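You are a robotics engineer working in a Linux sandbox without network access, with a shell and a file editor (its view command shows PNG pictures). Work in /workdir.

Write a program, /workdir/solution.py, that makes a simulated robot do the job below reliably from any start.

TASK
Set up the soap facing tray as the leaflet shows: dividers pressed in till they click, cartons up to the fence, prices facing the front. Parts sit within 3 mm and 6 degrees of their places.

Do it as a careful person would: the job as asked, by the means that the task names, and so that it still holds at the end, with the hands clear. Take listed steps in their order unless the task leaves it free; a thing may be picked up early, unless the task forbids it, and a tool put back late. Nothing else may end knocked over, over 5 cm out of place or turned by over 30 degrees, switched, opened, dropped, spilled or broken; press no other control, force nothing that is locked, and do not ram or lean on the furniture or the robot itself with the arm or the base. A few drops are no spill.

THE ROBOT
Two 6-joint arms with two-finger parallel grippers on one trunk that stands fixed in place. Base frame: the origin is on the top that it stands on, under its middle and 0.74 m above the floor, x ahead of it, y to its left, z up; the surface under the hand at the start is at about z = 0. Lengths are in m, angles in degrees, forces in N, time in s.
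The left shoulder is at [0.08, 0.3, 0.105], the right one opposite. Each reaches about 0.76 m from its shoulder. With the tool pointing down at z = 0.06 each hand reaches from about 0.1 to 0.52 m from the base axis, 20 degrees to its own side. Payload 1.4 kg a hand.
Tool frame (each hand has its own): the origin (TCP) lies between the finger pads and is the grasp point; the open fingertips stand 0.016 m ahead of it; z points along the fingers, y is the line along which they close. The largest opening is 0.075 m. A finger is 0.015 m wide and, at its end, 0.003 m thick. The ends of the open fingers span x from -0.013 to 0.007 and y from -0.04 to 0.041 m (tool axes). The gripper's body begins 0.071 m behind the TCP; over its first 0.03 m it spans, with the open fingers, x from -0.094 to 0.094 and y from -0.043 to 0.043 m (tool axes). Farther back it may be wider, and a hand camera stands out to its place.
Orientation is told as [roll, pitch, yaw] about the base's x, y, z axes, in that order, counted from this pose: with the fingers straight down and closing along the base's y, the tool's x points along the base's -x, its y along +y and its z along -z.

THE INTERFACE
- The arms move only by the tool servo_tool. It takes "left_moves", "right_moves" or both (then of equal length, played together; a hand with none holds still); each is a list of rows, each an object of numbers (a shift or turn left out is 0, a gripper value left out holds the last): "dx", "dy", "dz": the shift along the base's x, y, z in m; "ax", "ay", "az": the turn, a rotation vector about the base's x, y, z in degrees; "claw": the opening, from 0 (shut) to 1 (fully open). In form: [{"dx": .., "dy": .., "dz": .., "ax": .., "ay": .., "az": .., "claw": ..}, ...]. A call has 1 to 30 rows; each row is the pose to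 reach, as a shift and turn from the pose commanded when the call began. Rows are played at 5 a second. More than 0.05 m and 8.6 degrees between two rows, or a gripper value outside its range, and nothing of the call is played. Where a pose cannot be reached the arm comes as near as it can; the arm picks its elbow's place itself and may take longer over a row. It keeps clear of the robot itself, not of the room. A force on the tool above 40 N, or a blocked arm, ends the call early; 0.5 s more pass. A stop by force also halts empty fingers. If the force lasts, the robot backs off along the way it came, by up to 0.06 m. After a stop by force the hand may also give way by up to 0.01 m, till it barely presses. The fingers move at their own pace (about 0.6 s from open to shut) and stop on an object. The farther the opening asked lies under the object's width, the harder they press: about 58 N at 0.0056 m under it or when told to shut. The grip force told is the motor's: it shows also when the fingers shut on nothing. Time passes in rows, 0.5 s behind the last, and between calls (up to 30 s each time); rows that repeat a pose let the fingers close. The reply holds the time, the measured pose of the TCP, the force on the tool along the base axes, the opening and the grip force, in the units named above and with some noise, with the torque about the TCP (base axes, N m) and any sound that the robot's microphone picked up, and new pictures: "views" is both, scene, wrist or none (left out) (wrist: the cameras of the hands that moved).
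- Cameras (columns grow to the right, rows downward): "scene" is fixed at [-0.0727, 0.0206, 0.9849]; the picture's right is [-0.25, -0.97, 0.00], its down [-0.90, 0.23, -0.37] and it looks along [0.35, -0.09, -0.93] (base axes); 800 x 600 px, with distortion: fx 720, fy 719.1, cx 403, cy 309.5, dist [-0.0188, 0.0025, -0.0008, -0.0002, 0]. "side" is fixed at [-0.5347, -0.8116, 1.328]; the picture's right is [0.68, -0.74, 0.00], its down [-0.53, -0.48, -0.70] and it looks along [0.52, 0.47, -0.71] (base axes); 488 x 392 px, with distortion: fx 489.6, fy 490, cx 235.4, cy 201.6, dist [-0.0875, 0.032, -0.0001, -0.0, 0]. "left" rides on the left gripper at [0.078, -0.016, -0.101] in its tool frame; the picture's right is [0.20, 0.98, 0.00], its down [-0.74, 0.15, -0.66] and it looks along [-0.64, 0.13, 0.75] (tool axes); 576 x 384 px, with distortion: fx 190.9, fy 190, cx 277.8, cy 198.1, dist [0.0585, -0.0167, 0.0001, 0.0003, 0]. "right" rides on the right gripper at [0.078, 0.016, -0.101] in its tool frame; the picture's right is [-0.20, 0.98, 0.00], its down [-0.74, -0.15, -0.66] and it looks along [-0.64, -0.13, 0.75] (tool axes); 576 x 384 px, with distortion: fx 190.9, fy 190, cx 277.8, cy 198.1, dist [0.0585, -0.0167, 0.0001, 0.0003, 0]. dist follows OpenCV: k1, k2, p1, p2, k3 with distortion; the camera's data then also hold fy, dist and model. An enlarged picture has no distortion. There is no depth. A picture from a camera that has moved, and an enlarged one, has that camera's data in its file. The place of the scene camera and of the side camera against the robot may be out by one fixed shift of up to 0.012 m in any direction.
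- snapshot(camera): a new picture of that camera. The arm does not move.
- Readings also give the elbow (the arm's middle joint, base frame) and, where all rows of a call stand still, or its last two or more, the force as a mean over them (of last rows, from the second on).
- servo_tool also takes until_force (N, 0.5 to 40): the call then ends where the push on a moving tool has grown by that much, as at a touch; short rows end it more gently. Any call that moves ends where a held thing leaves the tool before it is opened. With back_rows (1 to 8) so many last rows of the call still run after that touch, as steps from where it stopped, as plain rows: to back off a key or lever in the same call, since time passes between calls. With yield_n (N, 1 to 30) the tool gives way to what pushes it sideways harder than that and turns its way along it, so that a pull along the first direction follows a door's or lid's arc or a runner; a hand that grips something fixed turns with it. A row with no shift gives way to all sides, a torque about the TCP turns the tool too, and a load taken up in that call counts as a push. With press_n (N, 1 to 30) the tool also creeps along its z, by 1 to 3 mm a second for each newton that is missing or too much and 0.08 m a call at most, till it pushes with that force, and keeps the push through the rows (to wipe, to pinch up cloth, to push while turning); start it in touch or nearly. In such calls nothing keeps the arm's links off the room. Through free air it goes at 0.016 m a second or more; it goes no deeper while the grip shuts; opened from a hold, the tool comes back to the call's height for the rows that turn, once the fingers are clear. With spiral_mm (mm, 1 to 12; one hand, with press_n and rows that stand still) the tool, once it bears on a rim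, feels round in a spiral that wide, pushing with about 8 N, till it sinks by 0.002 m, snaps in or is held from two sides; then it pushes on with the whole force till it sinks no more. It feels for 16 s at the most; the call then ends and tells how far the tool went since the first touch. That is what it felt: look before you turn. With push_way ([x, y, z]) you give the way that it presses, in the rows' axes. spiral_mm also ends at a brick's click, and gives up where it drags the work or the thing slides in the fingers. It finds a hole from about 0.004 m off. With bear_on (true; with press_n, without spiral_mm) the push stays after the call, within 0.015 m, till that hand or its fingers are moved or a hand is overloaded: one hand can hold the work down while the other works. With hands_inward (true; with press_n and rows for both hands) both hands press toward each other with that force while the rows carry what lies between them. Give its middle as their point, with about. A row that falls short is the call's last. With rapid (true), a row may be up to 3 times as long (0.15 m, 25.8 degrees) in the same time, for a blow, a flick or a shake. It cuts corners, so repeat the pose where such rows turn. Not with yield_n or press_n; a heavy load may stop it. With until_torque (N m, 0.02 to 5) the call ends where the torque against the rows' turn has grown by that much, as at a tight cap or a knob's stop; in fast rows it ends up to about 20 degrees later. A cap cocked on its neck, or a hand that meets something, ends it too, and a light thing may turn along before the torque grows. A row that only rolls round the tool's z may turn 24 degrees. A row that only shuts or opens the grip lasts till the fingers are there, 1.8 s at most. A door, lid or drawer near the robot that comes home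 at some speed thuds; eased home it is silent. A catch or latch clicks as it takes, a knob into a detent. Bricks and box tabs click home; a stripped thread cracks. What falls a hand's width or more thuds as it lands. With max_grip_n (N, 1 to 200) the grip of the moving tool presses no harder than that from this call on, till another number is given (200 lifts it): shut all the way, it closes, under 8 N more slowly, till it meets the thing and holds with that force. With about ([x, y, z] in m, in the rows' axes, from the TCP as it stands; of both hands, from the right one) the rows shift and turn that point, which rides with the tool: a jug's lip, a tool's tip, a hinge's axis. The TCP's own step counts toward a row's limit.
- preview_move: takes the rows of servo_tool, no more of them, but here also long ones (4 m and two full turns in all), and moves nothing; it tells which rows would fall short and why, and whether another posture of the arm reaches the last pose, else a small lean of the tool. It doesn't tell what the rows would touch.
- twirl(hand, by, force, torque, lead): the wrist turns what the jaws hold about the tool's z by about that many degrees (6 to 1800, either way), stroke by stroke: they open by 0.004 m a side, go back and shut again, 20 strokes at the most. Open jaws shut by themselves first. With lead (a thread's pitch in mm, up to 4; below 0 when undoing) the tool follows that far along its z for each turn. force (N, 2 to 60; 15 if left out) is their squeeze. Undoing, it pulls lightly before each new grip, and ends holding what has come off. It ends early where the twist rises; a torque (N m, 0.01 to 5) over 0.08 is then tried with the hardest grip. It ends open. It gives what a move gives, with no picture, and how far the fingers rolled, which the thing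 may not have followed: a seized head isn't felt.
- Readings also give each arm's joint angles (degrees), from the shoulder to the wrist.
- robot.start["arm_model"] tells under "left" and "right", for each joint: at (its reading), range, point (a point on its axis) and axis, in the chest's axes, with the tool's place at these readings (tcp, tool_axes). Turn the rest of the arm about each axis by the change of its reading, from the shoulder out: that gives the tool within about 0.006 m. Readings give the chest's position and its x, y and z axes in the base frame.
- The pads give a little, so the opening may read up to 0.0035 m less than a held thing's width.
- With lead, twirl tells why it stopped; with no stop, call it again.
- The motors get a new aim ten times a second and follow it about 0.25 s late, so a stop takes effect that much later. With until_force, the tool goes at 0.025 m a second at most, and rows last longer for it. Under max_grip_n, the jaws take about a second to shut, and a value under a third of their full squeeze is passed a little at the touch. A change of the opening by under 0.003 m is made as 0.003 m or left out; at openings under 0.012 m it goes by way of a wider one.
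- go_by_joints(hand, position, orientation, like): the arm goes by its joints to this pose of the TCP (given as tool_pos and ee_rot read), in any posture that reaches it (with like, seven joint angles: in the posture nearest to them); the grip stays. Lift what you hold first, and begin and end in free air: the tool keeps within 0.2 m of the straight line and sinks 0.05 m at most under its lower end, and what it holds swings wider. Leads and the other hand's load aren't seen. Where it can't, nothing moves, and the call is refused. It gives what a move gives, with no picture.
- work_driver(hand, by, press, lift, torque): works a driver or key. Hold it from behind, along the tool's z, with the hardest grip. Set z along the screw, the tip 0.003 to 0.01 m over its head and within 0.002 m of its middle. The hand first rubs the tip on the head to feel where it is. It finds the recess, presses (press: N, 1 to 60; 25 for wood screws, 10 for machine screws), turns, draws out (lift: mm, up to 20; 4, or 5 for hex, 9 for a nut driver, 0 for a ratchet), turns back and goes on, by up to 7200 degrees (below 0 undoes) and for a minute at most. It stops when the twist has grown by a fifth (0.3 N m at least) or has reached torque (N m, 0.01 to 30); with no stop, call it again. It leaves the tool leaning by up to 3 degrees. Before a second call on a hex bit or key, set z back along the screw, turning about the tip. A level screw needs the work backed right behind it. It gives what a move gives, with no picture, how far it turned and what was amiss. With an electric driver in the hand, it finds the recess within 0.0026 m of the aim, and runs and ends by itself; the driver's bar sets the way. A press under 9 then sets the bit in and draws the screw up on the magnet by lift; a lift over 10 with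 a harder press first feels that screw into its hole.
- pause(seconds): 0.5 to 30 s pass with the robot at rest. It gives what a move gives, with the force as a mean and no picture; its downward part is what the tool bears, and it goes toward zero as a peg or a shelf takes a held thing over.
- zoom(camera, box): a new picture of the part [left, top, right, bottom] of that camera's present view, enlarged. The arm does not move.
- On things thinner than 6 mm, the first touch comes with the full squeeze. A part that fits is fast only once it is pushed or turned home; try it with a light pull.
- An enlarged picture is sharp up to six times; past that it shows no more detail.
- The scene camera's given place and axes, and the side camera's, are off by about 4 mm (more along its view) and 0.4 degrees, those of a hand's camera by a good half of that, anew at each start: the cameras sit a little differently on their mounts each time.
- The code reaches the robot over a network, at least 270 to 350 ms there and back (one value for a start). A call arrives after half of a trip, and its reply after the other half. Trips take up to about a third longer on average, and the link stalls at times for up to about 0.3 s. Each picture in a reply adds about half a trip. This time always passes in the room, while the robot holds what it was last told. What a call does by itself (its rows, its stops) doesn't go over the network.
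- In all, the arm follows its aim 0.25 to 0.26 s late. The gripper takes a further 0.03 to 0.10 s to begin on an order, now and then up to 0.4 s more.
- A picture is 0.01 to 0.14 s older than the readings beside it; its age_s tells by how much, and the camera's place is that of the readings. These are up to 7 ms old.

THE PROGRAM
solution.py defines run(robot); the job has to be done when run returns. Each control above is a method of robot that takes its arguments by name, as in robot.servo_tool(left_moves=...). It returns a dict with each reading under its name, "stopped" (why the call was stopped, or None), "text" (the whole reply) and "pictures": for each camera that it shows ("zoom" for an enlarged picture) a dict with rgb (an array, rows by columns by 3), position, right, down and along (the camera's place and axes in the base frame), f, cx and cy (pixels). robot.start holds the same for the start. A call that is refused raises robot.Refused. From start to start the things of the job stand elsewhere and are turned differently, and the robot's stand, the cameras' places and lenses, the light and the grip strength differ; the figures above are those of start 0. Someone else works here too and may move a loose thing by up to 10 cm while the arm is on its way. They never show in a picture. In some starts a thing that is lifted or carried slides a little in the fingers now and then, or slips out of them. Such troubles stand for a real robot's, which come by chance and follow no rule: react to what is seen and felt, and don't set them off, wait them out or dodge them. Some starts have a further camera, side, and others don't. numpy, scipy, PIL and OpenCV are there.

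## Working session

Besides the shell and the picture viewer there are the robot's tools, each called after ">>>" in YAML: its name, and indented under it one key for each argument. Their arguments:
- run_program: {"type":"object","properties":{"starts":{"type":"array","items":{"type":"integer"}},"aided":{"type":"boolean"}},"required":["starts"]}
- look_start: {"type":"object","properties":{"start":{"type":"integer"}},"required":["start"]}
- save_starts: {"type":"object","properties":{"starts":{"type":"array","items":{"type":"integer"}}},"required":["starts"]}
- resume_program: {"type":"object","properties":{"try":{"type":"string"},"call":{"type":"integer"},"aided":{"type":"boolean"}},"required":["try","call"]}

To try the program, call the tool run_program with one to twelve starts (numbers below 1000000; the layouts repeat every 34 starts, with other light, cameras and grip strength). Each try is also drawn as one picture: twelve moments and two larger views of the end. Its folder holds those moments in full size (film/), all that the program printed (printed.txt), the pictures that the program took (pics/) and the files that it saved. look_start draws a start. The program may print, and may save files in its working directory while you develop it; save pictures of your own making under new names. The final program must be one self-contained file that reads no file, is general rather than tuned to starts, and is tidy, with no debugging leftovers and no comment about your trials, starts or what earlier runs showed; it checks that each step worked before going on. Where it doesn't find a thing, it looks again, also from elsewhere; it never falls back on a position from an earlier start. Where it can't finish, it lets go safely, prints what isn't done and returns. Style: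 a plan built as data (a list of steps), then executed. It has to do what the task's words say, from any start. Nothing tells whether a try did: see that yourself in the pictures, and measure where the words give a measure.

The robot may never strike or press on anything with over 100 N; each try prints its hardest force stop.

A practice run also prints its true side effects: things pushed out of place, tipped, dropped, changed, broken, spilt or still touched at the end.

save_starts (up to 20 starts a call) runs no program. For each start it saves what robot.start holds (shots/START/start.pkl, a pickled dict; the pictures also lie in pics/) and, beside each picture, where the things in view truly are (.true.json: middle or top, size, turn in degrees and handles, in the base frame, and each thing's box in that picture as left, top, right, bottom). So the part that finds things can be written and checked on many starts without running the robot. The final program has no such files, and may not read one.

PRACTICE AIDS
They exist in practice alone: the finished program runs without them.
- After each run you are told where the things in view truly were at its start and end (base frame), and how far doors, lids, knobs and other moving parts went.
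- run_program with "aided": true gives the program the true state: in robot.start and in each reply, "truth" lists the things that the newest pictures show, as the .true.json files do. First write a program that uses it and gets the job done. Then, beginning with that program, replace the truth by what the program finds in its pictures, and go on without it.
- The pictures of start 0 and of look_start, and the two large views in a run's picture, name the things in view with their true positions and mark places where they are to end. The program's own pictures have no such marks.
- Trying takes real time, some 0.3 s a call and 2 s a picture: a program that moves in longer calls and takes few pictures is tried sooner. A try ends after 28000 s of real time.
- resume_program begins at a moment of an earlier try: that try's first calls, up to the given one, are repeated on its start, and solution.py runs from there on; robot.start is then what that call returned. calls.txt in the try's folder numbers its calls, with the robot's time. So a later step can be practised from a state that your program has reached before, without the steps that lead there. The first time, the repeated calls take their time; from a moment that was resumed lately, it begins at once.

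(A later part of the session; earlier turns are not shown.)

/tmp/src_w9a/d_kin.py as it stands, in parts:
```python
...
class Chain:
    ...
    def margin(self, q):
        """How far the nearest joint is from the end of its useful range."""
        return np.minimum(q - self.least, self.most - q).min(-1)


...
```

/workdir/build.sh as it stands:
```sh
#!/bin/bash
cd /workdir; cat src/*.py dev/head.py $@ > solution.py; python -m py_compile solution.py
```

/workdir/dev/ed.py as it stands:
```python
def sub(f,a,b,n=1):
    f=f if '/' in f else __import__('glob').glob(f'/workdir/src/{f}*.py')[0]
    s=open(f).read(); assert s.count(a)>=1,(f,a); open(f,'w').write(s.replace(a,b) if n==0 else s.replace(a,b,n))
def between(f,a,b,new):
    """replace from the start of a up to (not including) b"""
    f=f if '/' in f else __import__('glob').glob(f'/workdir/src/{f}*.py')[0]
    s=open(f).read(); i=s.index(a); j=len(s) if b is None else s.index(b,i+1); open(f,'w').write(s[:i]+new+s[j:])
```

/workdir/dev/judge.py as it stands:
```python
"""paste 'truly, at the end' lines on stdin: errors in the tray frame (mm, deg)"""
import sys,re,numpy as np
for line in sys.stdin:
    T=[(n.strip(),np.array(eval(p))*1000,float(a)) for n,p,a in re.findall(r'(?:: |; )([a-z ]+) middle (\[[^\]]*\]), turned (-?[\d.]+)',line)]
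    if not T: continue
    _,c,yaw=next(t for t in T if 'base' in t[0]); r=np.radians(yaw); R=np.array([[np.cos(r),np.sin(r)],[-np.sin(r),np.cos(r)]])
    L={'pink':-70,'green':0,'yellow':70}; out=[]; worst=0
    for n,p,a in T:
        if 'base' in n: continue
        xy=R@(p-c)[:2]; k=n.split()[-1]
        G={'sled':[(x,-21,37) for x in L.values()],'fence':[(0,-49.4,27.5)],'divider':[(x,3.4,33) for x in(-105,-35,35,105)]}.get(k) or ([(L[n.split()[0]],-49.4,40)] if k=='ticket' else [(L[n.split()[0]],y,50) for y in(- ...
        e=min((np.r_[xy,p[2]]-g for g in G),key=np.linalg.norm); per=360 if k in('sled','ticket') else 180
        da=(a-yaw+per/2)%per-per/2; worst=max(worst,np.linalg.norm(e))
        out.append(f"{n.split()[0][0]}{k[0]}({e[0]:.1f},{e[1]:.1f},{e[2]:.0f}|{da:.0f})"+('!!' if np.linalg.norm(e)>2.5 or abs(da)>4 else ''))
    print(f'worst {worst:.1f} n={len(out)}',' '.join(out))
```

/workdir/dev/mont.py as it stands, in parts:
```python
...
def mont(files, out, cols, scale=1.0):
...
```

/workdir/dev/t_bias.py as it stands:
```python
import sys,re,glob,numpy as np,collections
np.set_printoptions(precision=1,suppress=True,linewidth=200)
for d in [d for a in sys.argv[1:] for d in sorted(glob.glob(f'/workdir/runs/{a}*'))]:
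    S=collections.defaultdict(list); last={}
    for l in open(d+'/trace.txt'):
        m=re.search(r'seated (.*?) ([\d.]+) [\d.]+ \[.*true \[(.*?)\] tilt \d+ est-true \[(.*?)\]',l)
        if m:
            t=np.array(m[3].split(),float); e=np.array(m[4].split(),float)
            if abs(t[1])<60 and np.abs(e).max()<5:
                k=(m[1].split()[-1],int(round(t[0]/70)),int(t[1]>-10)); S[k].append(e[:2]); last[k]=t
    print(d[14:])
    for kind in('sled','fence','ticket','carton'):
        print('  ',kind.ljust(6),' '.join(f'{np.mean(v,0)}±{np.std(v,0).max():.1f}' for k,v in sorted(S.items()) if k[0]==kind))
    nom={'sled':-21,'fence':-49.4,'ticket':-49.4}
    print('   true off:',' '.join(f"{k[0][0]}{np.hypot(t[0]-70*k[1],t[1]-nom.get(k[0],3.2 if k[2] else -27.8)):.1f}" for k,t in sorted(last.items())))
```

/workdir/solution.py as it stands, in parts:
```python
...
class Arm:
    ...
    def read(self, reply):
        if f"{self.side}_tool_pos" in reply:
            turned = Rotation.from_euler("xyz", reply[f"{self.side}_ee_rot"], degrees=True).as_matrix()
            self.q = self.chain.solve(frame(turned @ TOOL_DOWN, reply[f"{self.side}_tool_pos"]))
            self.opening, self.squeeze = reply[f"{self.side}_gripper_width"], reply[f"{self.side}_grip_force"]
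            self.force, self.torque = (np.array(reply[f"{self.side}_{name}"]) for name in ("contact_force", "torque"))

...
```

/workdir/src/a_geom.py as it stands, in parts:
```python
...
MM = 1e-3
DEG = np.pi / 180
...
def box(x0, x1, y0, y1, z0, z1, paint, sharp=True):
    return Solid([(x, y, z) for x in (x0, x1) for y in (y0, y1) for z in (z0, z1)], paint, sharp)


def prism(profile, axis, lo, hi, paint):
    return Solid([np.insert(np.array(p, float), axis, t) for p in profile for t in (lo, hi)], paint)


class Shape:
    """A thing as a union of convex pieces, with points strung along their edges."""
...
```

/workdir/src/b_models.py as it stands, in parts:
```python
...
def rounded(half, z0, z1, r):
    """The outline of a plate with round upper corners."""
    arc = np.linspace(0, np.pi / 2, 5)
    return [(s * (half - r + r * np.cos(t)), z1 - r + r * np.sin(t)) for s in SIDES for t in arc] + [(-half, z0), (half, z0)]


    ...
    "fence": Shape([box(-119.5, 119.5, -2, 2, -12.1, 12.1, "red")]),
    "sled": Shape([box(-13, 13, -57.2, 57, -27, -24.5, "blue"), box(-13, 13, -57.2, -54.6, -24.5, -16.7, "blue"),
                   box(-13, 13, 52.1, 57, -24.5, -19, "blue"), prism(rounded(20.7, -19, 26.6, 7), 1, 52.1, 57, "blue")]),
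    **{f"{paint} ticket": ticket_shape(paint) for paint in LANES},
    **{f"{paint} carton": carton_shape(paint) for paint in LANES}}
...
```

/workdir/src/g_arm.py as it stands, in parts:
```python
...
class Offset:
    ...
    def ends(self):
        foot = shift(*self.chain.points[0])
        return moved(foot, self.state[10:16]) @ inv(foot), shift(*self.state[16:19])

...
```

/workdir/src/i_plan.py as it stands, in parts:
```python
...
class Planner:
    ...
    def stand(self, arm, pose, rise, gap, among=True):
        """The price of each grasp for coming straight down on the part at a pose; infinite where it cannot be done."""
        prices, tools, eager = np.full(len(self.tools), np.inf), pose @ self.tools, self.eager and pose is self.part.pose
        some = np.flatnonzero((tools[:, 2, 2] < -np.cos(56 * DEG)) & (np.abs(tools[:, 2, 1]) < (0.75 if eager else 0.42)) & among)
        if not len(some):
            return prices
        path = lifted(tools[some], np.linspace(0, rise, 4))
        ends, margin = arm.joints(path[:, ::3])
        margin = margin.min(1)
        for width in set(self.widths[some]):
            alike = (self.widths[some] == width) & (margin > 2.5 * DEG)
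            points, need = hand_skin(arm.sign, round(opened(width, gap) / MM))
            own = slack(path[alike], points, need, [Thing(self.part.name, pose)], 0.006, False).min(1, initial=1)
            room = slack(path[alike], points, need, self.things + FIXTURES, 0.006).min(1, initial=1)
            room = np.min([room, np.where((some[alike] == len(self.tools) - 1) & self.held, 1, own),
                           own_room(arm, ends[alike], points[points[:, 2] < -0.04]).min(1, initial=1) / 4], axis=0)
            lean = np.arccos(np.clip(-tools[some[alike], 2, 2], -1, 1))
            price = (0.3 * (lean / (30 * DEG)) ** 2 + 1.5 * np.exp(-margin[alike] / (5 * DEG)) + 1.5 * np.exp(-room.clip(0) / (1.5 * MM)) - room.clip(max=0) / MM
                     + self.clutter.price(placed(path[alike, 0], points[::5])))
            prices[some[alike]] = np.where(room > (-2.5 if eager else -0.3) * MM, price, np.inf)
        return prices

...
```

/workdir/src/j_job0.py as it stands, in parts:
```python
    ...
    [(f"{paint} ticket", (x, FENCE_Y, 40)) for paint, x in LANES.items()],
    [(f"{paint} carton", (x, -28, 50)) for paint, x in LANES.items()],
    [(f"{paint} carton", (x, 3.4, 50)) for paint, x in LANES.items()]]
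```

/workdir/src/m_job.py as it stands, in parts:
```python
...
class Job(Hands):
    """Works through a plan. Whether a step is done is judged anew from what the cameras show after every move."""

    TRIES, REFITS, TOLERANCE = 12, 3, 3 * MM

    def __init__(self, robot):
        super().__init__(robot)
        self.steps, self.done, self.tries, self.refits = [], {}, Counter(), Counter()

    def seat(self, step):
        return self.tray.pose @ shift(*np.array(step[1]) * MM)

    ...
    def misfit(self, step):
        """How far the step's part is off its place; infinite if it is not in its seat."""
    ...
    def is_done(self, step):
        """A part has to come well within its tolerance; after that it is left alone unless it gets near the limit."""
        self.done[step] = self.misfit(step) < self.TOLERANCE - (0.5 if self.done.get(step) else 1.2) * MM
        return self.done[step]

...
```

```bash
cd /workdir/dev; cat t_plan.py; cat head.py | head -120
```

```text
from lib import *
import os
def park(a): return a.chain.solve(shift(.06,.3*a.sign,0)@turn(Z,105*DEG*a.sign)@frame(rot(Y*-30*DEG)@TOOL_DOWN,[.25,0,.25]))
def load(s):
    L,cl=pickle.load(open(f'/workdir/parked/w{s}.pkl','rb')); things=[Thing(n,p) for n,p in L]; C=Clutter()
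    if cl: C.__dict__.update(cl)
    arms=[Arm(None,start(s),h) for h in('left','right')]; rng=np.random.default_rng(int(os.environ.get('SEED',0))*100+s)
    for a in arms:
        a.q=park(a)
        if 'SEED' in os.environ: a.offset.state[:10]=rng.normal(size=10)*Offset.SPREAD[:10]
    return things,C,arms
if __name__=='__main__':
  for s in map(int,sys.argv[1:]):
    things,C,arms=load(s); tray=[t for t in things if t.name=='tray'][0]; done=[]; msg=''; t0=time.time(); seat=lambda at:tray.pose@shift(*np.array(at)*MM)
    for stage in PLAN:
      for name,at in sorted(stage,key=lambda st:-np.mean([norm(t.place-seat(st[1])[:3,3]) for t in things if t.name==st[0]]) if len({x[0] for x in stage})==1 else 0):
        goal=seat(at); msg+=' '+name.split()[-1][0]+':'
        for k in range(5):
            free=[t for t in things if t.name==name and t not in done]; loose=[t for t in things if t.kind in HOLDS and t not in done]
            for P in sorted((Planner(arms,things,C,[],p,goal) for p in free),key=lambda P:(P.direct[0],norm(P.part.place-goal[:3,3]))):
                price,legs=P.route(loose)
                if legs: break
            if not legs: msg+='FAIL'; part=P.part; break
            part=legs[0].part
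            msg+=('('+part.kind+')')*(part is not P.part)+''.join(l.arm.side[0].upper() for l in legs)+f'{price:.1f}'*int(price>3)
            for l in legs: trace(name,l.arm.side,'w',l.width,'gap',l.gap,'rise',l.rise_in,l.rise_out,'tool z',np.round(l.tool[:3,2],2),'at',np.round(l.tool[:3,3]*1000),'to',np.round(l.to[:3,3],3),np.round((l.to@l.tool)[:3,2],2))
            part.pose=legs[-1].to
            if legs[-1].is_last: break
            msg+='>'+(legs[-1].holder.name+'>' if legs[-1].holder else '')
        part.pose=goal; done.append(part)
    print(s,f'{time.time()-t0:.0f}s',msg,flush=True)
import pickle as _pk, time as _tm, os as _os
SCORES=[]; _N=[0,0]; _TRUTH=[[]]; _T0=_tm.time()
np.set_printoptions(linewidth=200,suppress=True)
def trace(*a):
    with open('trace.txt','a') as f: print(f'[{_N[0]}]',*a,file=f)
def logcall(name,args,reply):
    _N[0]+=1
    if reply.get('truth'):
        _TRUTH[0]=reply['truth']; _os.makedirs('cases',exist_ok=True); _pk.dump(reply['truth'],open(f'cases/{_N[0]}.truth','wb'))
    with open('texts.txt','a') as f: print(_N[0],name,{k:(v if not k.endswith('moves') else len(v)) for k,v in args.items()},reply['text'].replace('\n',' | '),file=f)
    if 'heard' in reply['text']: trace('HEARD',reply['text'].partition('heard:')[2].split('\n')[0])
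    if reply['stopped']: trace('STOPPED',reply['stopped'])
def _overlay(view,things,chosen,im=None,col=(0,255,0)):
    im=view.rgb[...,::-1].copy() if im is None else im
    for u in Edges(view,things,chosen,pitch=3).uv: im[int(round(u[1])),int(round(u[0]))]=col
    return im
def _truth_error(rig,part):
    T=_TRUTH[0]
    if isinstance(T,dict): T=T.get('things',T)
    try:
        tr=[t for t in T if 'base' in t['name']]
        c=[t for t in T if t['name'].split()[-1]==part.kind]
        if not tr or not c: return ''
        P=shift(*tr[0]['centre'][:2],0)@turn(Z,tr[0]['yaw']*DEG)
        mine=apply(inv(rig.tray.pose),part.place)
        yaw=turn(Z,heading(rig.tray.pose[:3,0])); P=shift(*tr[0]['centre'][:2],0)@yaw
        t=min(c,key=lambda t:norm(apply(inv(P),t['centre'])-mine))
        true=apply(inv(P),t['centre'])
        return f" true {np.round(true*1000,1)} tilt {t['tilt']} est-true {np.round((mine-true)*1000,1)}" if norm(mine-true)<0.03 else ''
    except Exception as e: return repr(e)
def loglook(rig,arm,view,things,fit,seen):
    _os.makedirs('looks',exist_ok=True); cv2.imwrite(f'looks/{_N[0]:04d}.jpg',_overlay(view,things,fit.chosen),[cv2.IMWRITE_JPEG_QUALITY,92,cv2.IMWRITE_JPEG_SAMPLING_FACTOR,cv2.IMWRITE_JPEG_SAMPLING_FACTOR_444])
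    k=(1e3,)*3+(57.3,)*3; main=fit.chosen[-1]
    trace('look',arm.side[0],'OK' if seen else 'FAILED',' '.join(f'{t.kind[:3]}:{fit.share(t):.2f}/{fit.count.get(t,0)}' for t in fit.chosen),'hand',np.round(fit.freedoms[-1].change*k,1),*(['grip' if arm.load else 'part',np.round(fit.freedoms[-2].change*k,1)] if len(fit.freedoms)>1 else []),_truth_error(rig,main))
_OFF=[0]
_ARMKEYS='q aim mount ahead behind opening parked in_step shut unsure grip first_grip force torque'.split()
def _state(J):
    T=J.world.things; ix=lambda t: T.index(t) if t in T else None
    return dict(things=[(t.name,t.pose,t.doubt,t.astray) for t in T],eye=J.eye.pose,table=J.scene.table,steps=J.steps,fast=J.world.fast,groups=J.world.groups,tried=[(J.arms.index(a),k,p) for a,k,p in J.tried],
        arms=[dict({k:getattr(a,k) for k in _ARMKEYS},load=ix(a.load),leg=a.leg and (a.leg.tool,a.leg.width,a.leg.depth),offset=(a.offset.state,a.offset.cover,a.offset.last)) for a in J.arms])
def save_state(J):
    _os.makedirs('states',exist_ok=True)
    if not _os.path.exists('states/start.pkl'): _pk.dump(dict(J.robot.start),open('states/start.pkl','wb'))
    _pk.dump(dict(_state(J),clutter=(J.clutter.height.astype(np.float32),J.clutter.away),backdrop=J.world.backdrop and {k:v.astype(np.float16) for k,v in J.world.backdrop.items()}),open(f'states/{_N[0]}.pkl','wb'))
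def save_case(J,arm,target,doubt,zoom):
    if _OFF[0]: return
    _os.makedirs('cases',exist_ok=True)
    _pk.dump(dict(_state(J),arm=J.arms.index(arm),target=target and J.world.things.index(target),doubt=doubt,zoom=zoom),open(f'cases/{_N[0]+1}.pkl','wb'))
class _Shim:
    def __init__(self,robot,start): self.__dict__.update(robot=robot,start=start)
    def __getattr__(self,k): return getattr(self.robot,k)
def load_state(robot,run,call,kind='states'):
    d=f'/workdir/runs/{run}/states'; S=_pk.load(open(f'{d}/../{kind}/{call}.pkl','rb')); J=Job(_Shim(robot,_pk.load(open(f'{d}/start.pkl','rb'))))
    T=J.world.things=[Thing(*t[:2]) for t in S['things']]; J.eye.pose=S['eye']; J.scene.table=S.get('table',J.scene.table); J.clutter.height,J.clutter.away=S.get('clutter',(J.clutter.height,J.clutter.away)); J.S=S; J.world.backdrop={k:v.astype(np.float32) for k,v in (S.get('backdrop') or {}).items()}; J.steps=S['steps']; J.world.fast=S['fast']; J.world.groups=S['groups']; J.tried=[(J.arms[a],k,p) for a,k,p in S['tried']]
    for t,s in zip(T,S['things']): t.doubt=s[2]; t.astray=len(s)>3 and s[3]
    for a,D in zip(J.arms,S['arms']):
        for k in _ARMKEYS: setattr(a,k,D.get(k,False))
        a.load=None if D['load'] is None else T[D['load']]; a.offset.state,a.offset.cover,a.offset.last=D['offset']; a.leg=D['leg'] and Leg(a,a.load,*D['leg'])
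    _N[0]=call
    return J
def seat_error(world,part):
    class R: tray=world.named('tray')[0] if world.named('tray') else None
    return _truth_error(R,part) if R.tray and part is not R.tray else ''
```

```bash
cd /workdir; cat > /tmp/p2.py <<'EOF'
import sys; sys.path.insert(0,'/workdir/dev')
from ed import *
sub('i_','''        margin = margin.min(1)
        for width''','''        margin = np.minimum(margin, ends[..., 2] - arm.chain.least[2] - (0 if eager else 10 * DEG)).min(1)
        for width''')
sub('j_','(x, -28, 50)','(x, -27.6, 50)'); sub('j_','(x, 3.4, 50)','(x, 3.8, 50)')
sub('m_','TRIES, REFITS, TOLERANCE = 12, 3, 3 * MM','TRIES, REFITS, TOLERANCE = 14, 4, 3 * MM')
between('m_','        """A part has to come well within','        return self.done[step]','''        """A part has to come well within its tolerance, less so with each refit. Once there, it may drift a little."""
        self.done[step] = self.misfit(step) < max(1.4 + 0.3 * self.refits[step], 2.1 * self.done.get(step, False)) * MM
''')
between('b_','    "sled": Shape([','    **{f"{paint} ticket"','''    "sled": Shape([box(-13, 13, -56.9, 57.3, -27, -24.3, "blue"), box(-13, 13, -56.9, -54.3, -24.3, -16.5, "blue"),
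                   box(-13, 13, 52.4, 57.3, -24.3, -18.8, "blue"), prism(rounded(20.7, -18.8, 26.8, 7), 1, 52.4, 57.3, "blue")]),
''')
EOF
python /tmp/p2.py; ls parked | tr '\n' ' '; cd dev; export OMP_NUM_THREADS=1; (SEED=1 python t_plan.py $(seq 0 2 33) > /tmp/f1.txt 2>&1 &  SEED=1 python t_plan.py $(seq 1 2 33) > /tmp/f2.txt 2>&1; wait); cat /tmp/f1.txt /tmp/f2.txt
```

```text
0.pkl 1.pkl 10.pkl 13.pkl 15.pkl 2.pkl 25.pkl 3.pkl 33.pkl 4.pkl 5.pkl 6.pkl 7.pkl 8.pkl w0.pkl w1.pkl w10.pkl w11.pkl w12.pkl w13.pkl w14.pkl w15.pkl w16.pkl w17.pkl w18.pkl w19.pkl w2.pkl w20.pkl w21.pkl w22.pkl w23.pkl w24.pkl w25.pkl w26.pkl w27.pkl w28.pkl w29.pkl w3.pkl w30.pkl w31.pkl w32.pkl w33.pkl w4.pkl w5.pkl w6.pkl w7.pkl w8.pkl w9.pkl 0 11s  d:L>tray>R d:L d:L d:L s:L s:L s:L f:R t:RL t:LR t:LR c:R c:R c:R c:R c:R c:R
2 10s  d:L d:L d:L d:L s:L s:L s:L f:L t:RL4.1 t:RL t:RL c:L c:R c:R c:R3.5>L c:R c:R>L
4 9s  d:L d:L d:L d:L s:L s:L s:L f:R t:RL t:RL4.2 t:LR c:R c:R c:R c:R3.2 c:R c:R
6 9s  d:L d:L d:L d:L s:L s:L s:L f:L t:RL4.7 t:RL4.2 t:LR c:L c:L c:R c:R>L c:R c:R
8 9s  d:L d:L d:L d:L s:L s:L s:L f:L t:RL t:LR t:LR c:L c:L c:R c:L c:R c:R
10 8s  d:L d:L d:L d:L s:L s:L s:L f:R t:RL4.3 t:LR t:LR c:R c:R c:R c:R c:R c:R
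12 9s  d:L d:L d:L d:L s:L s:L s:L f:R t:RL3.1 t:LR t:RL c:R c:R c:R c:R c:R c:R
14 7s  d:L d:L d:L d:L s:L s:L s:L f:R t:RL4.3 t:RL4.9 t:RL c:L c:R c:R c:L c:R c:R
16 6s  d:L d:L d:L d:L s:L s:L s:L f:L t:RL t:R t:L c:L c:R c:R c:L c:R c:R
18 10s  d:L d:L d:L d:L s:L s:L s:L f:L t:RL t:LR t:LR4.1 c:L c:R c:R c:R>L c:R c:R3.4>R
20 8s  d:L d:L d:L d:L s:L s:L s:L f:R t:RL3.4 t:LR t:LR c:L c:R c:R c:R c:R c:R
numpy/_core/fromnumeric.py:3860: RuntimeWarning: Mean of empty slice.
  return _methods._mean(a, axis=axis, dtype=dtype,
numpy/_core/_methods.py:144: RuntimeWarning: invalid value encountered in scalar divide
  ret = ret.dtype.type(ret / rcount)
22 10s  d:R d:R d:R d:R s:L s:L s:L f:L t:RL3.3 t:RL t:LR c:L c:L c:R c:R>L c:R c:R
24 11s  d:L d:L d:L d:L s:L s:L s:L f:L t:LR t:(carton)R4.6>RL t:RL c:R c:R c:R c:R c:R c:R
26 9s  d:L d:L d:L d:L s:L s:L s:L f:L t:RL t:LR t:RL c:R c:R c:R c:R c:R c:R
28 5s  d:L d:L d:L d:L s:L s:L s:L f:L t:RL3.9 t:R t:R c:L c:L c:R c:L c:R c:R
30 9s  d:L d:L d:L d:L s:L s:L s:L f:L t:LR4.1 t:RL3.4 t:LR4.5 c:L c:R c:L c:(carton)R5.5>R3.5>L c:R c:R
32 8s  d:L d:L d:L d:L s:L s:L s:L f:L t:RL t:RL t:LR c:L c:L c:R c:L c:R c:R
1 11s  d:L>tray>R d:L d:L d:L s:L s:L s:L f:R t:RL t:LR t:LR c:L c:R c:R c:R c:R c:R
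3 9s  d:R d:L d:L d:L s:L s:L s:L f:L t:R t:LR t:RL c:R c:R c:R c:R c:R c:R
5 15s  d:L d:L d:L d:L s:L s:L s:L7.0>L f:L t:RL t:RL t:RL c:L c:R c:R c:R3.0>L c:L c:R
7 14s  d:R d:R d:R d:R s:R s:R s:L>R f:R t:(carton)R6.2>R4.2>LR t:LR t:LR c:R c:R c:R c:L5.8>R c:R c:R
9 10s  d:L d:L d:L d:L s:L s:L s:L f:R t:RL3.1 t:RL t:RL c:R c:R c:R c:R c:R c:R
11 12s  d:L d:L d:L d:L s:L s:L s:L f:L t:RL6.0 t:RL t:RL c:L c:R c:R c:R>L c:L c:R>L
13 10s  d:L>tray>R d:L d:L>rack>L d:L>rack>L s:L s:L s:L f:L t:RL t:RL t:RL3.1 c:R c:R c:R c:R c:R c:R
15 7s  d:L d:L d:L d:L s:L s:L s:L f:L t:RL t:R t:LR c:R c:R c:R c:L c:R c:R
17 8s  d:L d:L d:L d:L s:L s:L s:L f:R t:LR t:LR t:RL c:R c:R c:R c:R c:R c:R
19 9s  d:L d:L d:L d:L>rack>L s:L s:L s:L f:L t:LR5.0 t:RL t:RL c:R c:R c:R c:R>L c:R c:L
21 10s  d:L d:L d:L d:L s:L s:L s:L f:L t:LR t:(carton)R6.7>RL4.8 t:LR3.7 c:R c:R c:R c:R c:R c:R
23 10s  d:L d:L d:L d:L s:L s:L s:L f:L t:LR t:RL t:LR c:L c:L c:R c:R>L c:R c:R
25 10s  d:L d:L d:L d:L s:L s:L s:L>L f:R t:RL t:RL4.0 t:LR3.9 c:R c:R c:R c:R c:R c:R>R
27 9s  d:R d:L d:L d:L s:L s:L s:L3.1>L f:L t:LR t:RL5.6 t:RL c:R c:R c:R c:R c:R c:R
29 8s  d:L d:L d:L d:L s:L s:L s:L f:L t:RL t:LR t:LR c:L c:R c:R c:R c:R c:R
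31 9s  d:L d:L d:L d:L s:L s:L s:L f:R t:RL t:LR t:RL3.1 c:R c:R c:R c:R c:R c:R
33 11s  d:L d:L d:L d:L s:L s:L s:L f:L t:RL t:R4.3>RL t:RL c:L c:L c:R c:L c:R c:R
```

```bash
cd /workdir; ./build.sh; python -c "import ast;ast.parse(open('solution.py').read())"
```

```text
(no output)
```

>>> run_program:
  starts: [13,21]
  aided: true

```text
start 13: the program ran to its end; ended at 1271 s after 679 calls; force stops 0; side effects: ft soap00 is still touched; picture: runs/024_start13/film.png
truly, at the start (base frame, m): facing tray base middle [0.387, -0.028, 0.016], turned -91.0 degrees; pull sled middle [0.477, 0.323, 0.027], turned -101.0 degrees; pull sled middle [0.468, 0.25, 0.027], turned -86.0 degrees; pull sled middle [0.392, 0.141, 0.027], turned -89.0 degrees; front fence middle [0.506, 0.005, 0.023], turned -91.0 degrees; pink price ticket middle [0.164, 0.018, 0.005], turned -42.0 degrees; pink soap carton middle [0.283, -0.215, 0.036], turned 172.0 degrees; pink soap carton middle [0.485, -0.231, 0.036], turned -88.0 degrees; green price ticket middle [0.244, -0.095, 0.011], turned -116.0 degrees; green soap carton middle [0.397, -0.311, 0.036], turned 154.0 degrees; green soap carton middle [0.401, -0.236, 0.036], turned -76.0 degrees; yellow price ticket middle [0.221, -0.151, 0.005], turned -64.0 degrees; yellow soap carton middle [0.24, -0.316, 0.036], turned -67.0 degrees; yellow soap carton middle [0.578, -0.248, 0.036], turned -71.0 degrees; lane divider middle [0.197, 0.321, 0.033], turned -83.0 degrees; lane divider middle [0.201, 0.281, 0.033], turned -83.0 degrees
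truly, at the end (base frame, m): facing tray base middle [0.387, -0.028, 0.016], turned -91.0 degrees; pull sled middle [0.365, -0.027, 0.037], turned -91.0 degrees; pull sled middle [0.368, 0.043, 0.037], turned -91.0 degrees; pull sled middle [0.367, -0.097, 0.037], turned -91.0 degrees; front fence middle [0.338, -0.027, 0.028], turned -91.0 degrees; pink price ticket middle [0.338, 0.042, 0.04], turned -91.0 degrees; pink soap carton middle [0.127, -0.076, 0.062], turned -60.0 degrees; pink soap carton middle [0.485, -0.231, 0.036], turned -88.0 degrees; green price ticket middle [0.337, -0.027, 0.04], turned -91.0 degrees; green soap carton middle [0.397, -0.311, 0.036], turned 154.0 degrees; green soap carton middle [0.401, -0.236, 0.036], turned -76.0 degrees; yellow price ticket middle [0.337, -0.097, 0.04], turned -91.0 degrees; yellow soap carton middle [0.24, -0.316, 0.036], turned -67.0 degrees; yellow soap carton middle [0.578, -0.248, 0.036], turned -71.0 degrees; lane divider middle [0.391, 0.077, 0.033], turned -91.0 degrees; lane divider middle [0.39, 0.007, 0.033], turned -91.0 degrees
At the divider: the left arm was stopped: the pose is out of its reach.
At the pink carton: the right camera does not show the pink carton and the tray as expected.
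At the pink carton: the right camera does not show the pink carton and the tray as expected.
At the pink carton: the right camera does not show the pink carton and the tray as expected.
At the pink carton: the left hand finds no way up.
While drawing back: the left hand finds no way up.
While drawing back: the left hand finds no way up.
While drawing back: the left hand finds no way up.
Giving up: the hands cannot get clear.
While finishing: the left hand finds no way up.
While finishing: the left hand finds no way up.
While finishing: the left hand finds no way up.
Not done: the pink carton at (-70, -27.6, 50) mm on the tray.
Not done: the green carton at (0, -27.6, 50) mm on the tray.
Not done: the yellow carton at (70, -27.6, 50) mm on the tray.
Not done: the pink carton at (-70, 3.8, 50) mm on the tray.
Not done: the green carton at (0, 3.8, 50) mm on the tray.
Not done: the yellow carton at (70, 3.8, 50) mm on the tray.

start 21: the program ran to its end; ended at 1640 s after 847 calls; force stops 0; side effects: none; picture: runs/024_start21/film.png
truly, at the start (base frame, m): facing tray base middle [0.383, -0.006, 0.016], turned -88.0 degrees; pull sled middle [0.445, 0.337, 0.027], turned -98.0 degrees; pull sled middle [0.425, 0.258, 0.027], turned -91.0 degrees; pull sled middle [0.452, 0.175, 0.027], turned -96.0 degrees; front fence middle [0.505, -0.01, 0.023], turned -90.0 degrees; pink price ticket middle [0.199, 0.274, 0.005], turned 102.0 degrees; pink soap carton middle [0.3, -0.232, 0.036], turned 38.0 degrees; pink soap carton middle [0.544, -0.156, 0.036], turned -98.0 degrees; green price ticket middle [0.527, -0.235, 0.005], turned 79.0 degrees; green soap carton middle [0.364, -0.333, 0.036], turned -128.0 degrees; green soap carton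 middle [0.378, -0.224, 0.036], turned 47.0 degrees; yellow price ticket middle [0.182, -0.058, 0.005], turned 155.0 degrees; yellow soap carton middle [0.158, -0.194, 0.036], turned -70.0 degrees; yellow soap carton middle [0.484, -0.282, 0.036], turned -116.0 degrees; lane divider middle [0.296, 0.278, 0.033], turned -91.0 degrees; lane divider middle [0.295, 0.238, 0.033], turned -91.0 degrees
truly, at the end (base frame, m): facing tray base middle [0.383, -0.006, 0.016], turned -88.0 degrees; pull sled middle [0.363, -0.007, 0.037], turned -88.0 degrees; pull sled middle [0.364, -0.077, 0.037], turned -88.0 degrees; pull sled middle [0.358, 0.063, 0.037], turned -88.0 degrees; front fence middle [0.334, -0.008, 0.028], turned -88.0 degrees; pink price ticket middle [0.33, 0.061, 0.04], turned -88.0 degrees; pink soap carton middle [0.351, 0.063, 0.05], turned 92.0 degrees; pink soap carton middle [0.384, 0.064, 0.05], turned -88.0 degrees; green price ticket middle [0.333, -0.009, 0.04], turned -88.0 degrees; green soap carton middle [0.354, -0.009, 0.05], turned -88.0 degrees; green soap carton middle [0.386, -0.006, 0.05], turned 93.0 degrees; yellow price ticket middle [0.336, -0.079, 0.04], turned -88.0 degrees; yellow soap carton middle [0.39, -0.076, 0.05], turned -87.0 degrees; yellow soap carton middle [0.358, -0.079, 0.05], turned -88.0 degrees; lane divider middle [0.384, 0.029, 0.033], turned -88.0 degrees; lane divider middle [0.387, -0.041, 0.033], turned -87.0 degrees
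At the green ticket: something keeps the right fingers from the green ticket.
```

```bash
cd /workdir; python dev/judge.py <<'EOF'
truly, at the end (base frame, m): facing tray base middle [0.383, -0.006, 0.016], turned -88.0 degrees; pull sled middle [0.363, -0.007, 0.037], turned -88.0 degrees; pull sled middle [0.364, -0.077, 0.037], turned -88.0 degrees; pull sled middle [0.358, 0.063, 0.037], turned -88.0 degrees; front fence middle [0.334, -0.008, 0.028], turned -88.0 degrees; pink price ticket middle [0.33, 0.061, 0.04], turned -88.0 degrees; pink soap carton middle [0.351, 0.063, 0.05], turned 92.0 degrees; pink soap carton middle [0.384, 0.064, 0.05], turned -88.0 degrees; green price ticket middle [0.333, -0.009, 0.04], turned -88.0 degrees; green soap carton middle [0.354, -0.009, 0.05], turned -88.0 degrees; green soap carton middle [0.386, -0.006, 0.05], turned 93.0 degrees; yellow price ticket middle [0.336, -0.079, 0.04], turned -88.0 degrees; yellow soap carton middle [0.39, -0.076, 0.05], turned -87.0 degrees; yellow soap carton middle [0.358, -0.079, 0.05], turned -88.0 degrees; lane divider middle [0.384, 0.029, 0.033], turned -88.0 degrees; lane divider middle [0.387, -0.041, 0.033], turned -87.0 degrees
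EOF
python dev/t_bias.py 024; grep -n "pink carton', (-70, -27.6" runs/024_start13/trace.txt | head -2; awk '/pink carton., \(-70, -27.6/{f=1} f' runs/024_start13/trace.txt | grep -v seated | cut -c1-230 | head -70
```

```text
worst 2.4 n=15 ps(0.3,1.0,0|0) ps(0.3,-0.5,0|0) ps(0.2,-1.6,0|0) ff(0.3,0.4,0|0) pt(1.2,-1.2,0|0) pc(-0.1,-1.8,0|0) pc(0.1,0.2,0|0) gt(1.3,-0.7,0|0) gc(2.0,-1.3,0|0) gc(0.1,-0.2,0|1) yt(1.3,-0.1,0|0) yc(0.2,1.4,0|1) yc(2.1,0.3,0|0) ld(0.1,-1.2,0|0) ld(0.1,-0.6,0|1)
024_start13
   sled   [ 0.3 -0.6]±0.1 [0.2 0. ]±0.0 [ 0.5 -0.5]±0.0
   fence  [-0.1 -0.2]±0.2
   ticket [ 0.2 -0.4]±0.0 [ 0.1 -0.4]±0.2 [ 0.8 -0.5]±0.0
   carton 
   true off: f0.6 s1.4 s1.3 s1.9 t0.6 t0.8 t0.5
024_start21
   sled   [-0.7  1.5]±0.1 [-0.3  0.7]±0.2 [-0.6  0.1]±0.2
   fence  [-0.4  0.3]±0.4
   ticket [-0.9  0.7]±0.1 [-0.5  0.5]±0.2 [-0.4 -0.5]±0.2
   carton [-0.7  1. ]±0.2 [-0.9  1.4]±0.1 [-0.8  0.6]±0.2 [-0.9  1.4]±0.0 [-1.  0.]±0.1 [-0.5  0.1]±0.0
   true off: c1.8 c0.2 c2.4 c0.2 c2.1 c1.4 f0.5 s1.6 s1.0 s0.5 t1.8 t1.5 t1.4
601:[601] ===== ('pink carton', (-70, -27.6, 50)) 1 1144
631:[624] ===== ('pink carton', (-70, -27.6, 50)) 2 1198
[601] ===== ('pink carton', (-70, -27.6, 50)) 1 1144
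[601] route 0.9 pink carton [ 0.286 -0.228  0.036] [('right', [[-0.0, -1.0, -0.0], [-0.34, 0.0, -0.94], [0.0, 0.0, 0.03]])] last  
[603] look r OK tra:0.83/282 car:0.98/113 car:0.90/124 tic:0.97/95 car:0.97/188 hand [ 0.9  0.1  0.9  0.1 -0.1 -0.1] part [ 0.   0.1 -0.3  0.   0.1 -0. ]  true [ 188.1 -102.    36. ] tilt 0 est-true [ 0.6  0.5 -0.3]
[605] look r OK tra:0.82/293 car:0.99/101 car:0.95/110 tic:0.99/68 car:0.98/167 hand [ 0.2  0.   0.   0.   0.1 -0. ] part [ 0.4 -0.3 -0.2 -0.1 -0.1  0.1]  true [ 188.1 -102.    36. ] tilt 0 est-true [ 0.8  0.9 -0.5]
[606]    trim False 0.28 [0. 0. 0. 0. 0. 0.] [ 22.26 -12.67 123.27  53.96 101.34  30.5 ]
[607]    trim False 0.52 [0.   0.   0.   0.   0.   0.52] [ 22.19 -11.73 128.84  47.45 101.32  30.72]
[607] at grasp [ 0.2  0.5 -0.1 -1.  -1.   3.8]
[608] closed 0.0298 0.03
[612]    slip? 0.6 0.6 [-0.1  0.1 -0.1  0.1 -0.2 -0.1]
[612] look r OK sle:0.81/109 tic:0.94/42 div:0.78/65 fen:0.75/12 tra:0.82/249 car:0.60/193 hand [ 1.2 -1.8 -2.  -0.4 -0.  -0.2] grip [-0.2  0.   0.1 -0.3  0.2 -0. ]  true [-67.8 -14.7 145. ] tilt 6 est-true [-1.3 -0.3 -0.6]
[613]    trim False 2.74 [0.   0.   0.48 0.   0.   0.27] [ 46.01  41.03  43.77  80.92  77.49 -40.13]
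[614]    trim False 0.93 [ 0.   0.   0.   0.  -0.2  0. ] [ 45.89  40.97  44.5   80.83  77.43 -39.99]
[615] descent (0.01, 0.062) [ 1.   0.2 -2.1 -2.5 -0.5  0.3] [2.5 2.2 0.2]
[616] descent (0.007, 0.034) [  0.5  -1.8  -6.7 -12.   10.    0.1] [6.  4.5 1.2]
[617] descent (0.006, 0.008) [ 0.4 -0.6 -2.2 -5.   4.9 -4.7] [5.2 3.7 0.4]
[618]    slip? 0.35 0.37 [ 1.6 -0.5 -0.4 -0.4 -1.8  0.2]
[618]    slip? 0.35 0.34 [ 3.2 -0.1 -1.9 -0.1 -5.1 -1.1]
[618] look r FAILED sle:0.92/127 tic:0.77/58 div:0.69/139 div:0.84/32 tra:0.65/329 car:0.35/100 hand [-0.1 -1.4 -1.5 -0.2  0.1  0.1] grip [ 0.1 -0.6  0.   0.2  0.7  0.1]  true [-67.8 -20.7  55. ] tilt 0 est-true [-0.5  0.2 -0.4]
[619]    slip? 0.32 0.35 [ 1.9 -0.6 -0.4 -0.4 -2.   0.4]
[619]    slip? 0.32 0.4 [ 4.4 -1.1  0.1 -1.5 -3.3 -1. ]
[619] look r FAILED sle:0.91/119 tic:0.74/55 div:0.73/130 div:0.76/31 tra:0.66/316 car:0.32/97 hand [-0.  -1.4 -1.5 -0.1  0.1  0.1] grip [ 0.1 -0.6 -0.   0.3  0.4  0.3]  true [-67.8 -20.7  55. ] tilt 0 est-true [-0.6  0.3 -0.3]
[619] TROUBLE the right camera does not show the pink carton and the tray as expected
[624]    inspect tray 0.85 0.2 [0.  0.  0.1] 
[624] ===== ('pink carton', (-70, -27.6, 50)) 2 1198
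[624] route 1.6 pink carton [ 0.28  -0.441  0.231] [('right', [[-0.0, -1.0, -0.0], [-0.34, 0.01, -0.94], [0.0, 0.0, 0.03]])] last  
[626]    slip? 0.59 0.6 [ 0.1 -0.  -0.1 -0.  -0.3  0. ]
[626] look r OK sle:0.86/110 tic:0.91/42 div:0.86/67 fen:0.00/10 tra:0.82/245 car:0.59/192 hand [ 0.  -1.4 -0.6 -0.2 -0.  -0. ] grip [-0.3 -0.   0.3 -0.4  0.2 -0. ]  true [-69.8 -16.7 143. ] tilt 6 est-true [-1.1 -0.2 -0.4]
[627]    trim False 1.71 [ 0.    0.   -0.38  0.54  0.    0.  ] [ 46.03  40.95  44.76  80.29  77.63 -39.79]
[628]    trim False 3.18 [ 0.    0.    0.63 -0.19  0.    0.  ] [ 45.97  41.05  43.59  81.14  77.59 -39.71]
[629]    trim False 2.88 [ 0.    0.    0.54  0.   -0.17 -0.3 ] [ 45.93  41.07  43.63  81.09  77.58 -39.75]
[630]    trim False 0.72 [ 0.    0.    0.   -0.28  0.    0.29] [ 45.91  41.26  43.85  81.52  77.36 -40.23]
[631] descent (0.01, 0.062) [ 0.1 -1.  -4.  -6.3  6.7 -0.7] [3.9 4.6 1.5]
[632] descent (0.007, 0.034) [-0.  -0.5 -3.3 -4.6  3.5 -3.4] [5.1 4.7 1.5]
[633] descent (0.006, 0.008) [-0.4 -0.5 -1.1 -2.3  4.9  2.5] [5.5 4.2 1.1]
[634]    slip? 0.34 0.33 [ 1.9 -0.7  0.1 -0.6 -1.4  0.3]
[634]    slip? 0.34 0.41 [ 2.1 -0.4  0.1 -0.8 -1.4 -1.2]
[634] look r FAILED sle:0.92/127 tic:0.73/57 div:0.64/139 div:0.81/33 tra:0.65/317 car:0.34/98 hand [-0.2 -1.2 -1.2 -0.1  0.1  0. ] grip [ 0.5 -0.6 -0.1  0.3  1.1  0.1]  true [-68.8 -21.7  56. ] tilt 1 est-true [ 0.8  0.5 -0.2]
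[635]    slip? 0.36 0.38 [ 2.1 -0.7 -0.2 -0.6 -1.8  0.4]
[635]    slip? 0.36 0.4 [ 4.5 -0.9  0.7 -1.  -2.7 -1.1]
[635] look r FAILED sle:0.90/120 tic:0.67/57 div:0.69/130 div:0.81/33 tra:0.67/305 car:0.36/97 hand [-0.2 -1.2 -1.2 -0.1  0.1  0. ] grip [ 0.3 -0.6 -0.2  0.3  0.5  0.3]  true [-68.8 -21.7  56. ] tilt 1 est-true [0.3 0.5 0.1]
[635] TROUBLE the right camera does not show the pink carton and the tray as expected
[640]    inspect tray 0.84 0.2 [ 0. -0.  0.] 
[640] ===== ('pink carton', (-70, -27.6, 50)) 3 1228
[640] route 2.7 pink carton [ 0.282 -0.439  0.231] [('right', [[-0.0, -1.0, -0.01], [-0.34, 0.01, -0.94], [0.0, -0.0, 0.03]])] last  
[642]    slip? 0.63 0.55 [-0.5  0.2 -0.5 -0.2 -0.3  0.1]
[642] look r OK sle:0.73/111 tic:0.86/43 div:0.84/66 fen:0.00/10 tra:0.84/250 car:0.63/196 hand [ 0.3 -0.7 -1.1 -0.2 -0.1  0.1] grip [-0.2  0.   0.1 -0.3  0.1 -0.1]  true [-68.8 -15.7 141. ] tilt 6 est-true [-2.2  0.2 -0.1]
[643]    trim False 1.61 [ 0.    0.   -0.36  0.43  0.    0.  ] [ 45.87  41.36  44.    81.04  77.32 -39.84]
[644]    trim False 0.63 [0.   0.   0.   0.24 0.   0.  ] [ 45.88  41.4   43.58  81.27  77.34 -39.8 ]
[645] descent (0.01, 0.062) [ 0.9  0.6 -1.3 -1.   0.   0.6] [8.7 8.9 4.1]
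[646] descent (0.007, 0.034) [ 0.6 -1.3 -2.4 -2.4  1.7  1.2] [5.4 5.3 1.3]
[647] descent (0.006, 0.008) [-0.8 -0.1  0.  -1.9  3.5  3.5] [4.8 4.7 0.1]
[648]    slip? 0.32 0.33 [ 0.9 -0.1 -0.7 -0.  -1.7  0.2]
[648]    slip? 0.32 0.38 [-1.8  0.4 -1.7  0.1 -0.8 -0.2]
[648] look r FAILED sle:0.92/127 tic:0.74/59 div:0.68/139 div:0.81/33 tra:0.63/313 car:0.32/102 hand [ 0.1 -1.7 -1.5 -0.1  0.1 -0.1] grip [-0.5 -0.3  0.4 -0.   0.3  0. ]  true [-68.8 -21.7  57. ] tilt 1 est-true [-0.8 -0.1 -0.4]
[649]    slip? 0.33 0.35 [-1.2 -0.2 -0.2 -0.1  0.7  0.5]
[649]    slip? 0.33 0.33 [-2.4  0.7 -0.6  0.5  1.2 -0.1]
[649] look r FAILED sle:0.89/121 tic:0.70/57 div:0.71/130 div:0.70/33 tra:0.66/300 car:0.33/99 hand [ 0.1 -1.7 -1.3 -0.1  0.2 -0. ] grip [-0.7 -0.3  0.1  0.1 -0.7  0.2]  true [-68.8 -21.7  57. ] tilt 1 est-true [-1.4 -0.2  0.1]
[649] TROUBLE the right camera does not show the pink carton and the tray as expected
[654]    inspect tray 0.84 0.2 [ 0.   0.  -0.1] 
[654] ===== ('pink carton', (-70, -27.6, 50)) 4 1261
[654] route 2.3 pink carton [ 0.284 -0.438  0.233] [('right', [[-0.0, -1.0, -0.0], [-0.34, 0.0, -0.94], [0.0, 0.0, 0.03]])] [ 0.13  -0.09   0.036]  
[656]    slip? 0.33 0.32 [ 0.1 -0.   0.1  0.  -0.1  0.1]
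[656]    slip? 0.33 0.38 [ 0.2  0.2  0.2  0.3 -0.  -0.8]
[656] look r FAILED rai:0.51/235 rac:0.77/477 car:0.33/191 hand [-0.  -1.9  0.9  0.1 -0.2 -0. ] grip [-0.1 -0.1 -0.1 -0.4  0.4  0.1]  true [  52.7 -257.5  142. ] tilt 1 est-true [ 0.4 -0.3  0.3]
[658]    slip? 0.24 0.22 [-4.6 -0.3  0.9 -0.2  4.2  0.7]
[658]    slip? 0.24 0.23 [-18.4  -0.6  -2.5  -0.5   6.2   0.6]
[658] look r FAILED rai:0.59/340 rac:0.64/363 car:0.24/202 hand [-0.  -0.8 -0.1 -0.  -0.2  0.1] grip [-0.3 -0.3  0.3 -0.   0.5  0.2]  true [  52.8 -259.5   68. ] tilt 0 est-true [-1.6  0.4 -1. ]
[664] look r OK rai:0.40/376 car:0.42/199 hand [-0.3 -0.7  0.9  0.3 -0.2  0.1] part [ 0.7  0.8 -0.  -0.2 -0.  -0.2]  true [  51.8 -259.5   36. ] tilt 0 est-true [-0.7  1.  -0. ]
[669] ===== ('pink carton', (-70, -27.6, 50)) 5 1292
[669] route 0.6 pink carton [ 0.13  -0.089  0.036] [('left', [[1.0, 0.0, 0.0], [0.0, -0.34, -0.94], [0.0, 0.0, 0.03]])] last  
```

View /workdir/runs/024_start13/film.png

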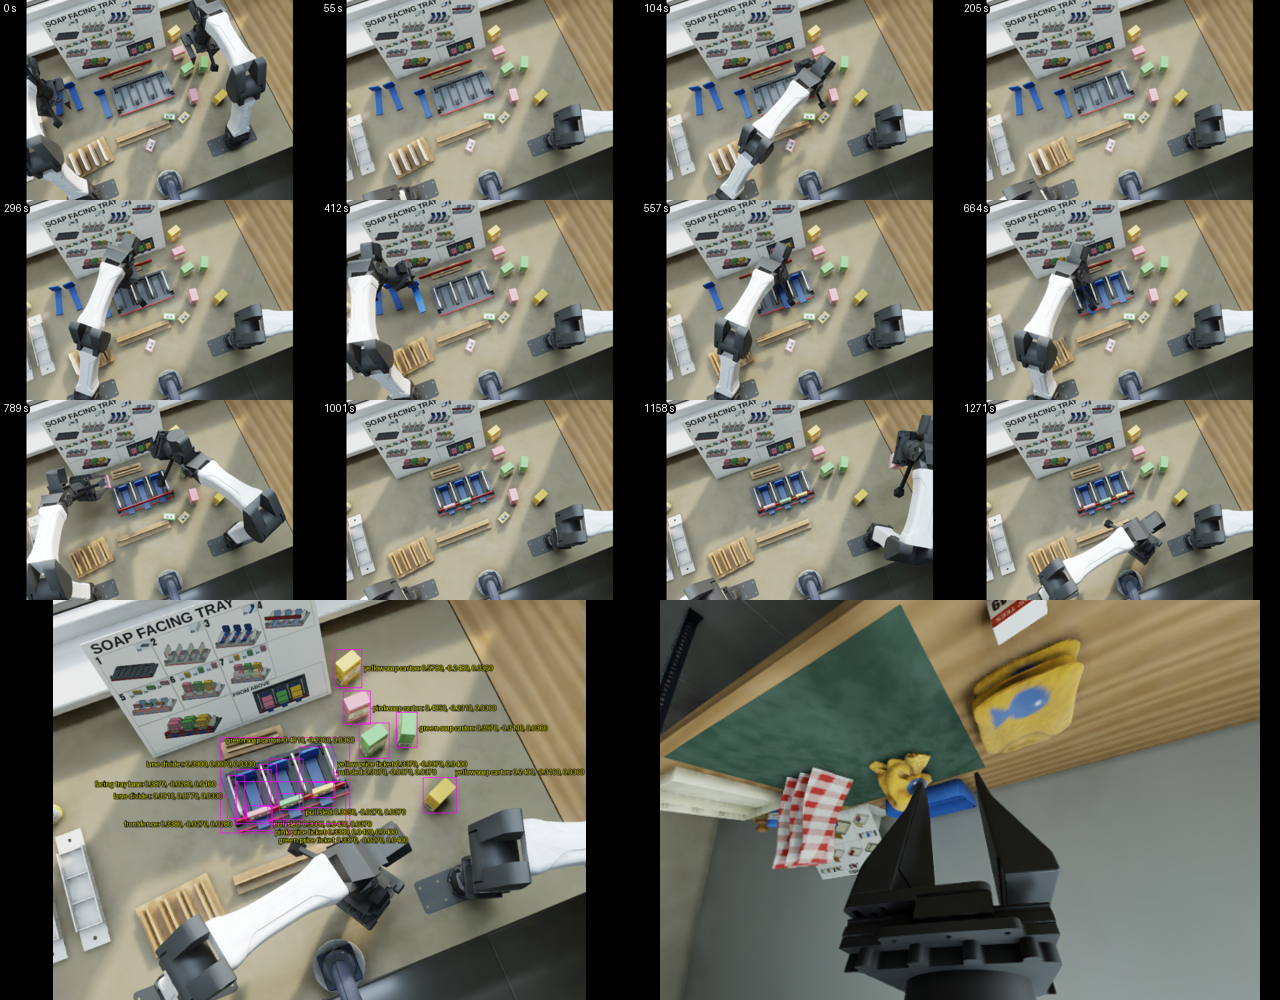

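```bash
cd /workdir; cat dev/mont.py; python - <<'EOF'
import cv2,sys
sys.path.insert(0,'dev')
from mont import mont
ims=[cv2.imread(f'runs/024_start13/looks/{n:04d}.jpg') for n in (612,618,656,658)]
mont(ims,'/workdir/v/a.png',2,1.3)
EOF
awk '/pink carton., \(-70, -27.6, 50\)\) 5/{f=1} f' runs/024_start13/trace.txt | grep -v seated | cut -c1-230 | head -30; ls runs/024_start13/states | tr '\n' ' '
```

```text
import sys, cv2, numpy as np
def mont(files, out, cols, scale=1.0):
    ims=[cv2.imread(f) if isinstance(f,str) else f for f in files]
    ims=[cv2.resize(i,None,fx=scale,fy=scale,interpolation=cv2.INTER_AREA if scale<1 else cv2.INTER_CUBIC) for i in ims]
    h=max(i.shape[0] for i in ims); w=max(i.shape[1] for i in ims)
    rows=(len(ims)+cols-1)//cols
    M=np.zeros((rows*h,cols*w,3),np.uint8)
    for k,i in enumerate(ims):
        r,c=divmod(k,cols); M[r*h:r*h+i.shape[0],c*w:c*w+i.shape[1]]=i
    cv2.imwrite(out,M)
if __name__=='__main__':
    mont(sys.argv[4:],sys.argv[1],int(sys.argv[2]),float(sys.argv[3]))
[669] ===== ('pink carton', (-70, -27.6, 50)) 5 1292
[669] route 0.6 pink carton [ 0.13  -0.089  0.036] [('left', [[1.0, 0.0, 0.0], [0.0, -0.34, -0.94], [0.0, 0.0, 0.03]])] last  
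[672] look l OK car:0.73/257 hand [ 3.9  0.8 -0.3  0.1 -0.5  0.3] part [-0.9 -0.7  0.   0.1  0.1  0.4]  true [  51.8 -259.5   36. ] tilt 0 est-true [0.1 0.1 0. ]
[674] look l OK car:0.58/272 hand [ 0.6 -0.  -0.2 -0.  -0.1  0. ] part [-0.5 -0.1  0.   0.   0.1  0.1]  true [  51.8 -259.5   36. ] tilt 0 est-true [ 0.2 -0.4  0.1]
[675]    trim False 1.41 [ 0.    0.    0.    0.   -0.57 -0.9 ] [ 78.35  21.51  84.14  65.12  69.88 -73.16]
[676]    trim False 1.06 [ 0.    0.    0.    0.    0.25 -0.12] [ 78.43  21.45  84.2   65.04  69.23 -73.85]
[677]    trim False 0.41 [0.   0.   0.   0.   0.17 0.38] [ 78.64  22.26  89.51  58.84  69.83 -73.01]
[677] at grasp [0.4 0.4 0.  0.2 0.9 0. ]
[678] closed 0.0498 0.05
[679] TROUBLE the left hand finds no way up
[679] TROUBLE the left hand finds no way up
[679] TROUBLE the left hand finds no way up
[679] TROUBLE the left hand finds no way up
105.pkl 131.pkl 159.pkl 171.pkl 206.pkl 257.pkl 336.pkl 37.pkl 383.pkl 426.pkl 484.pkl 532.pkl 549.pkl 601.pkl 624.pkl 640.pkl 654.pkl 66.pkl 669.pkl start.pkl 
```

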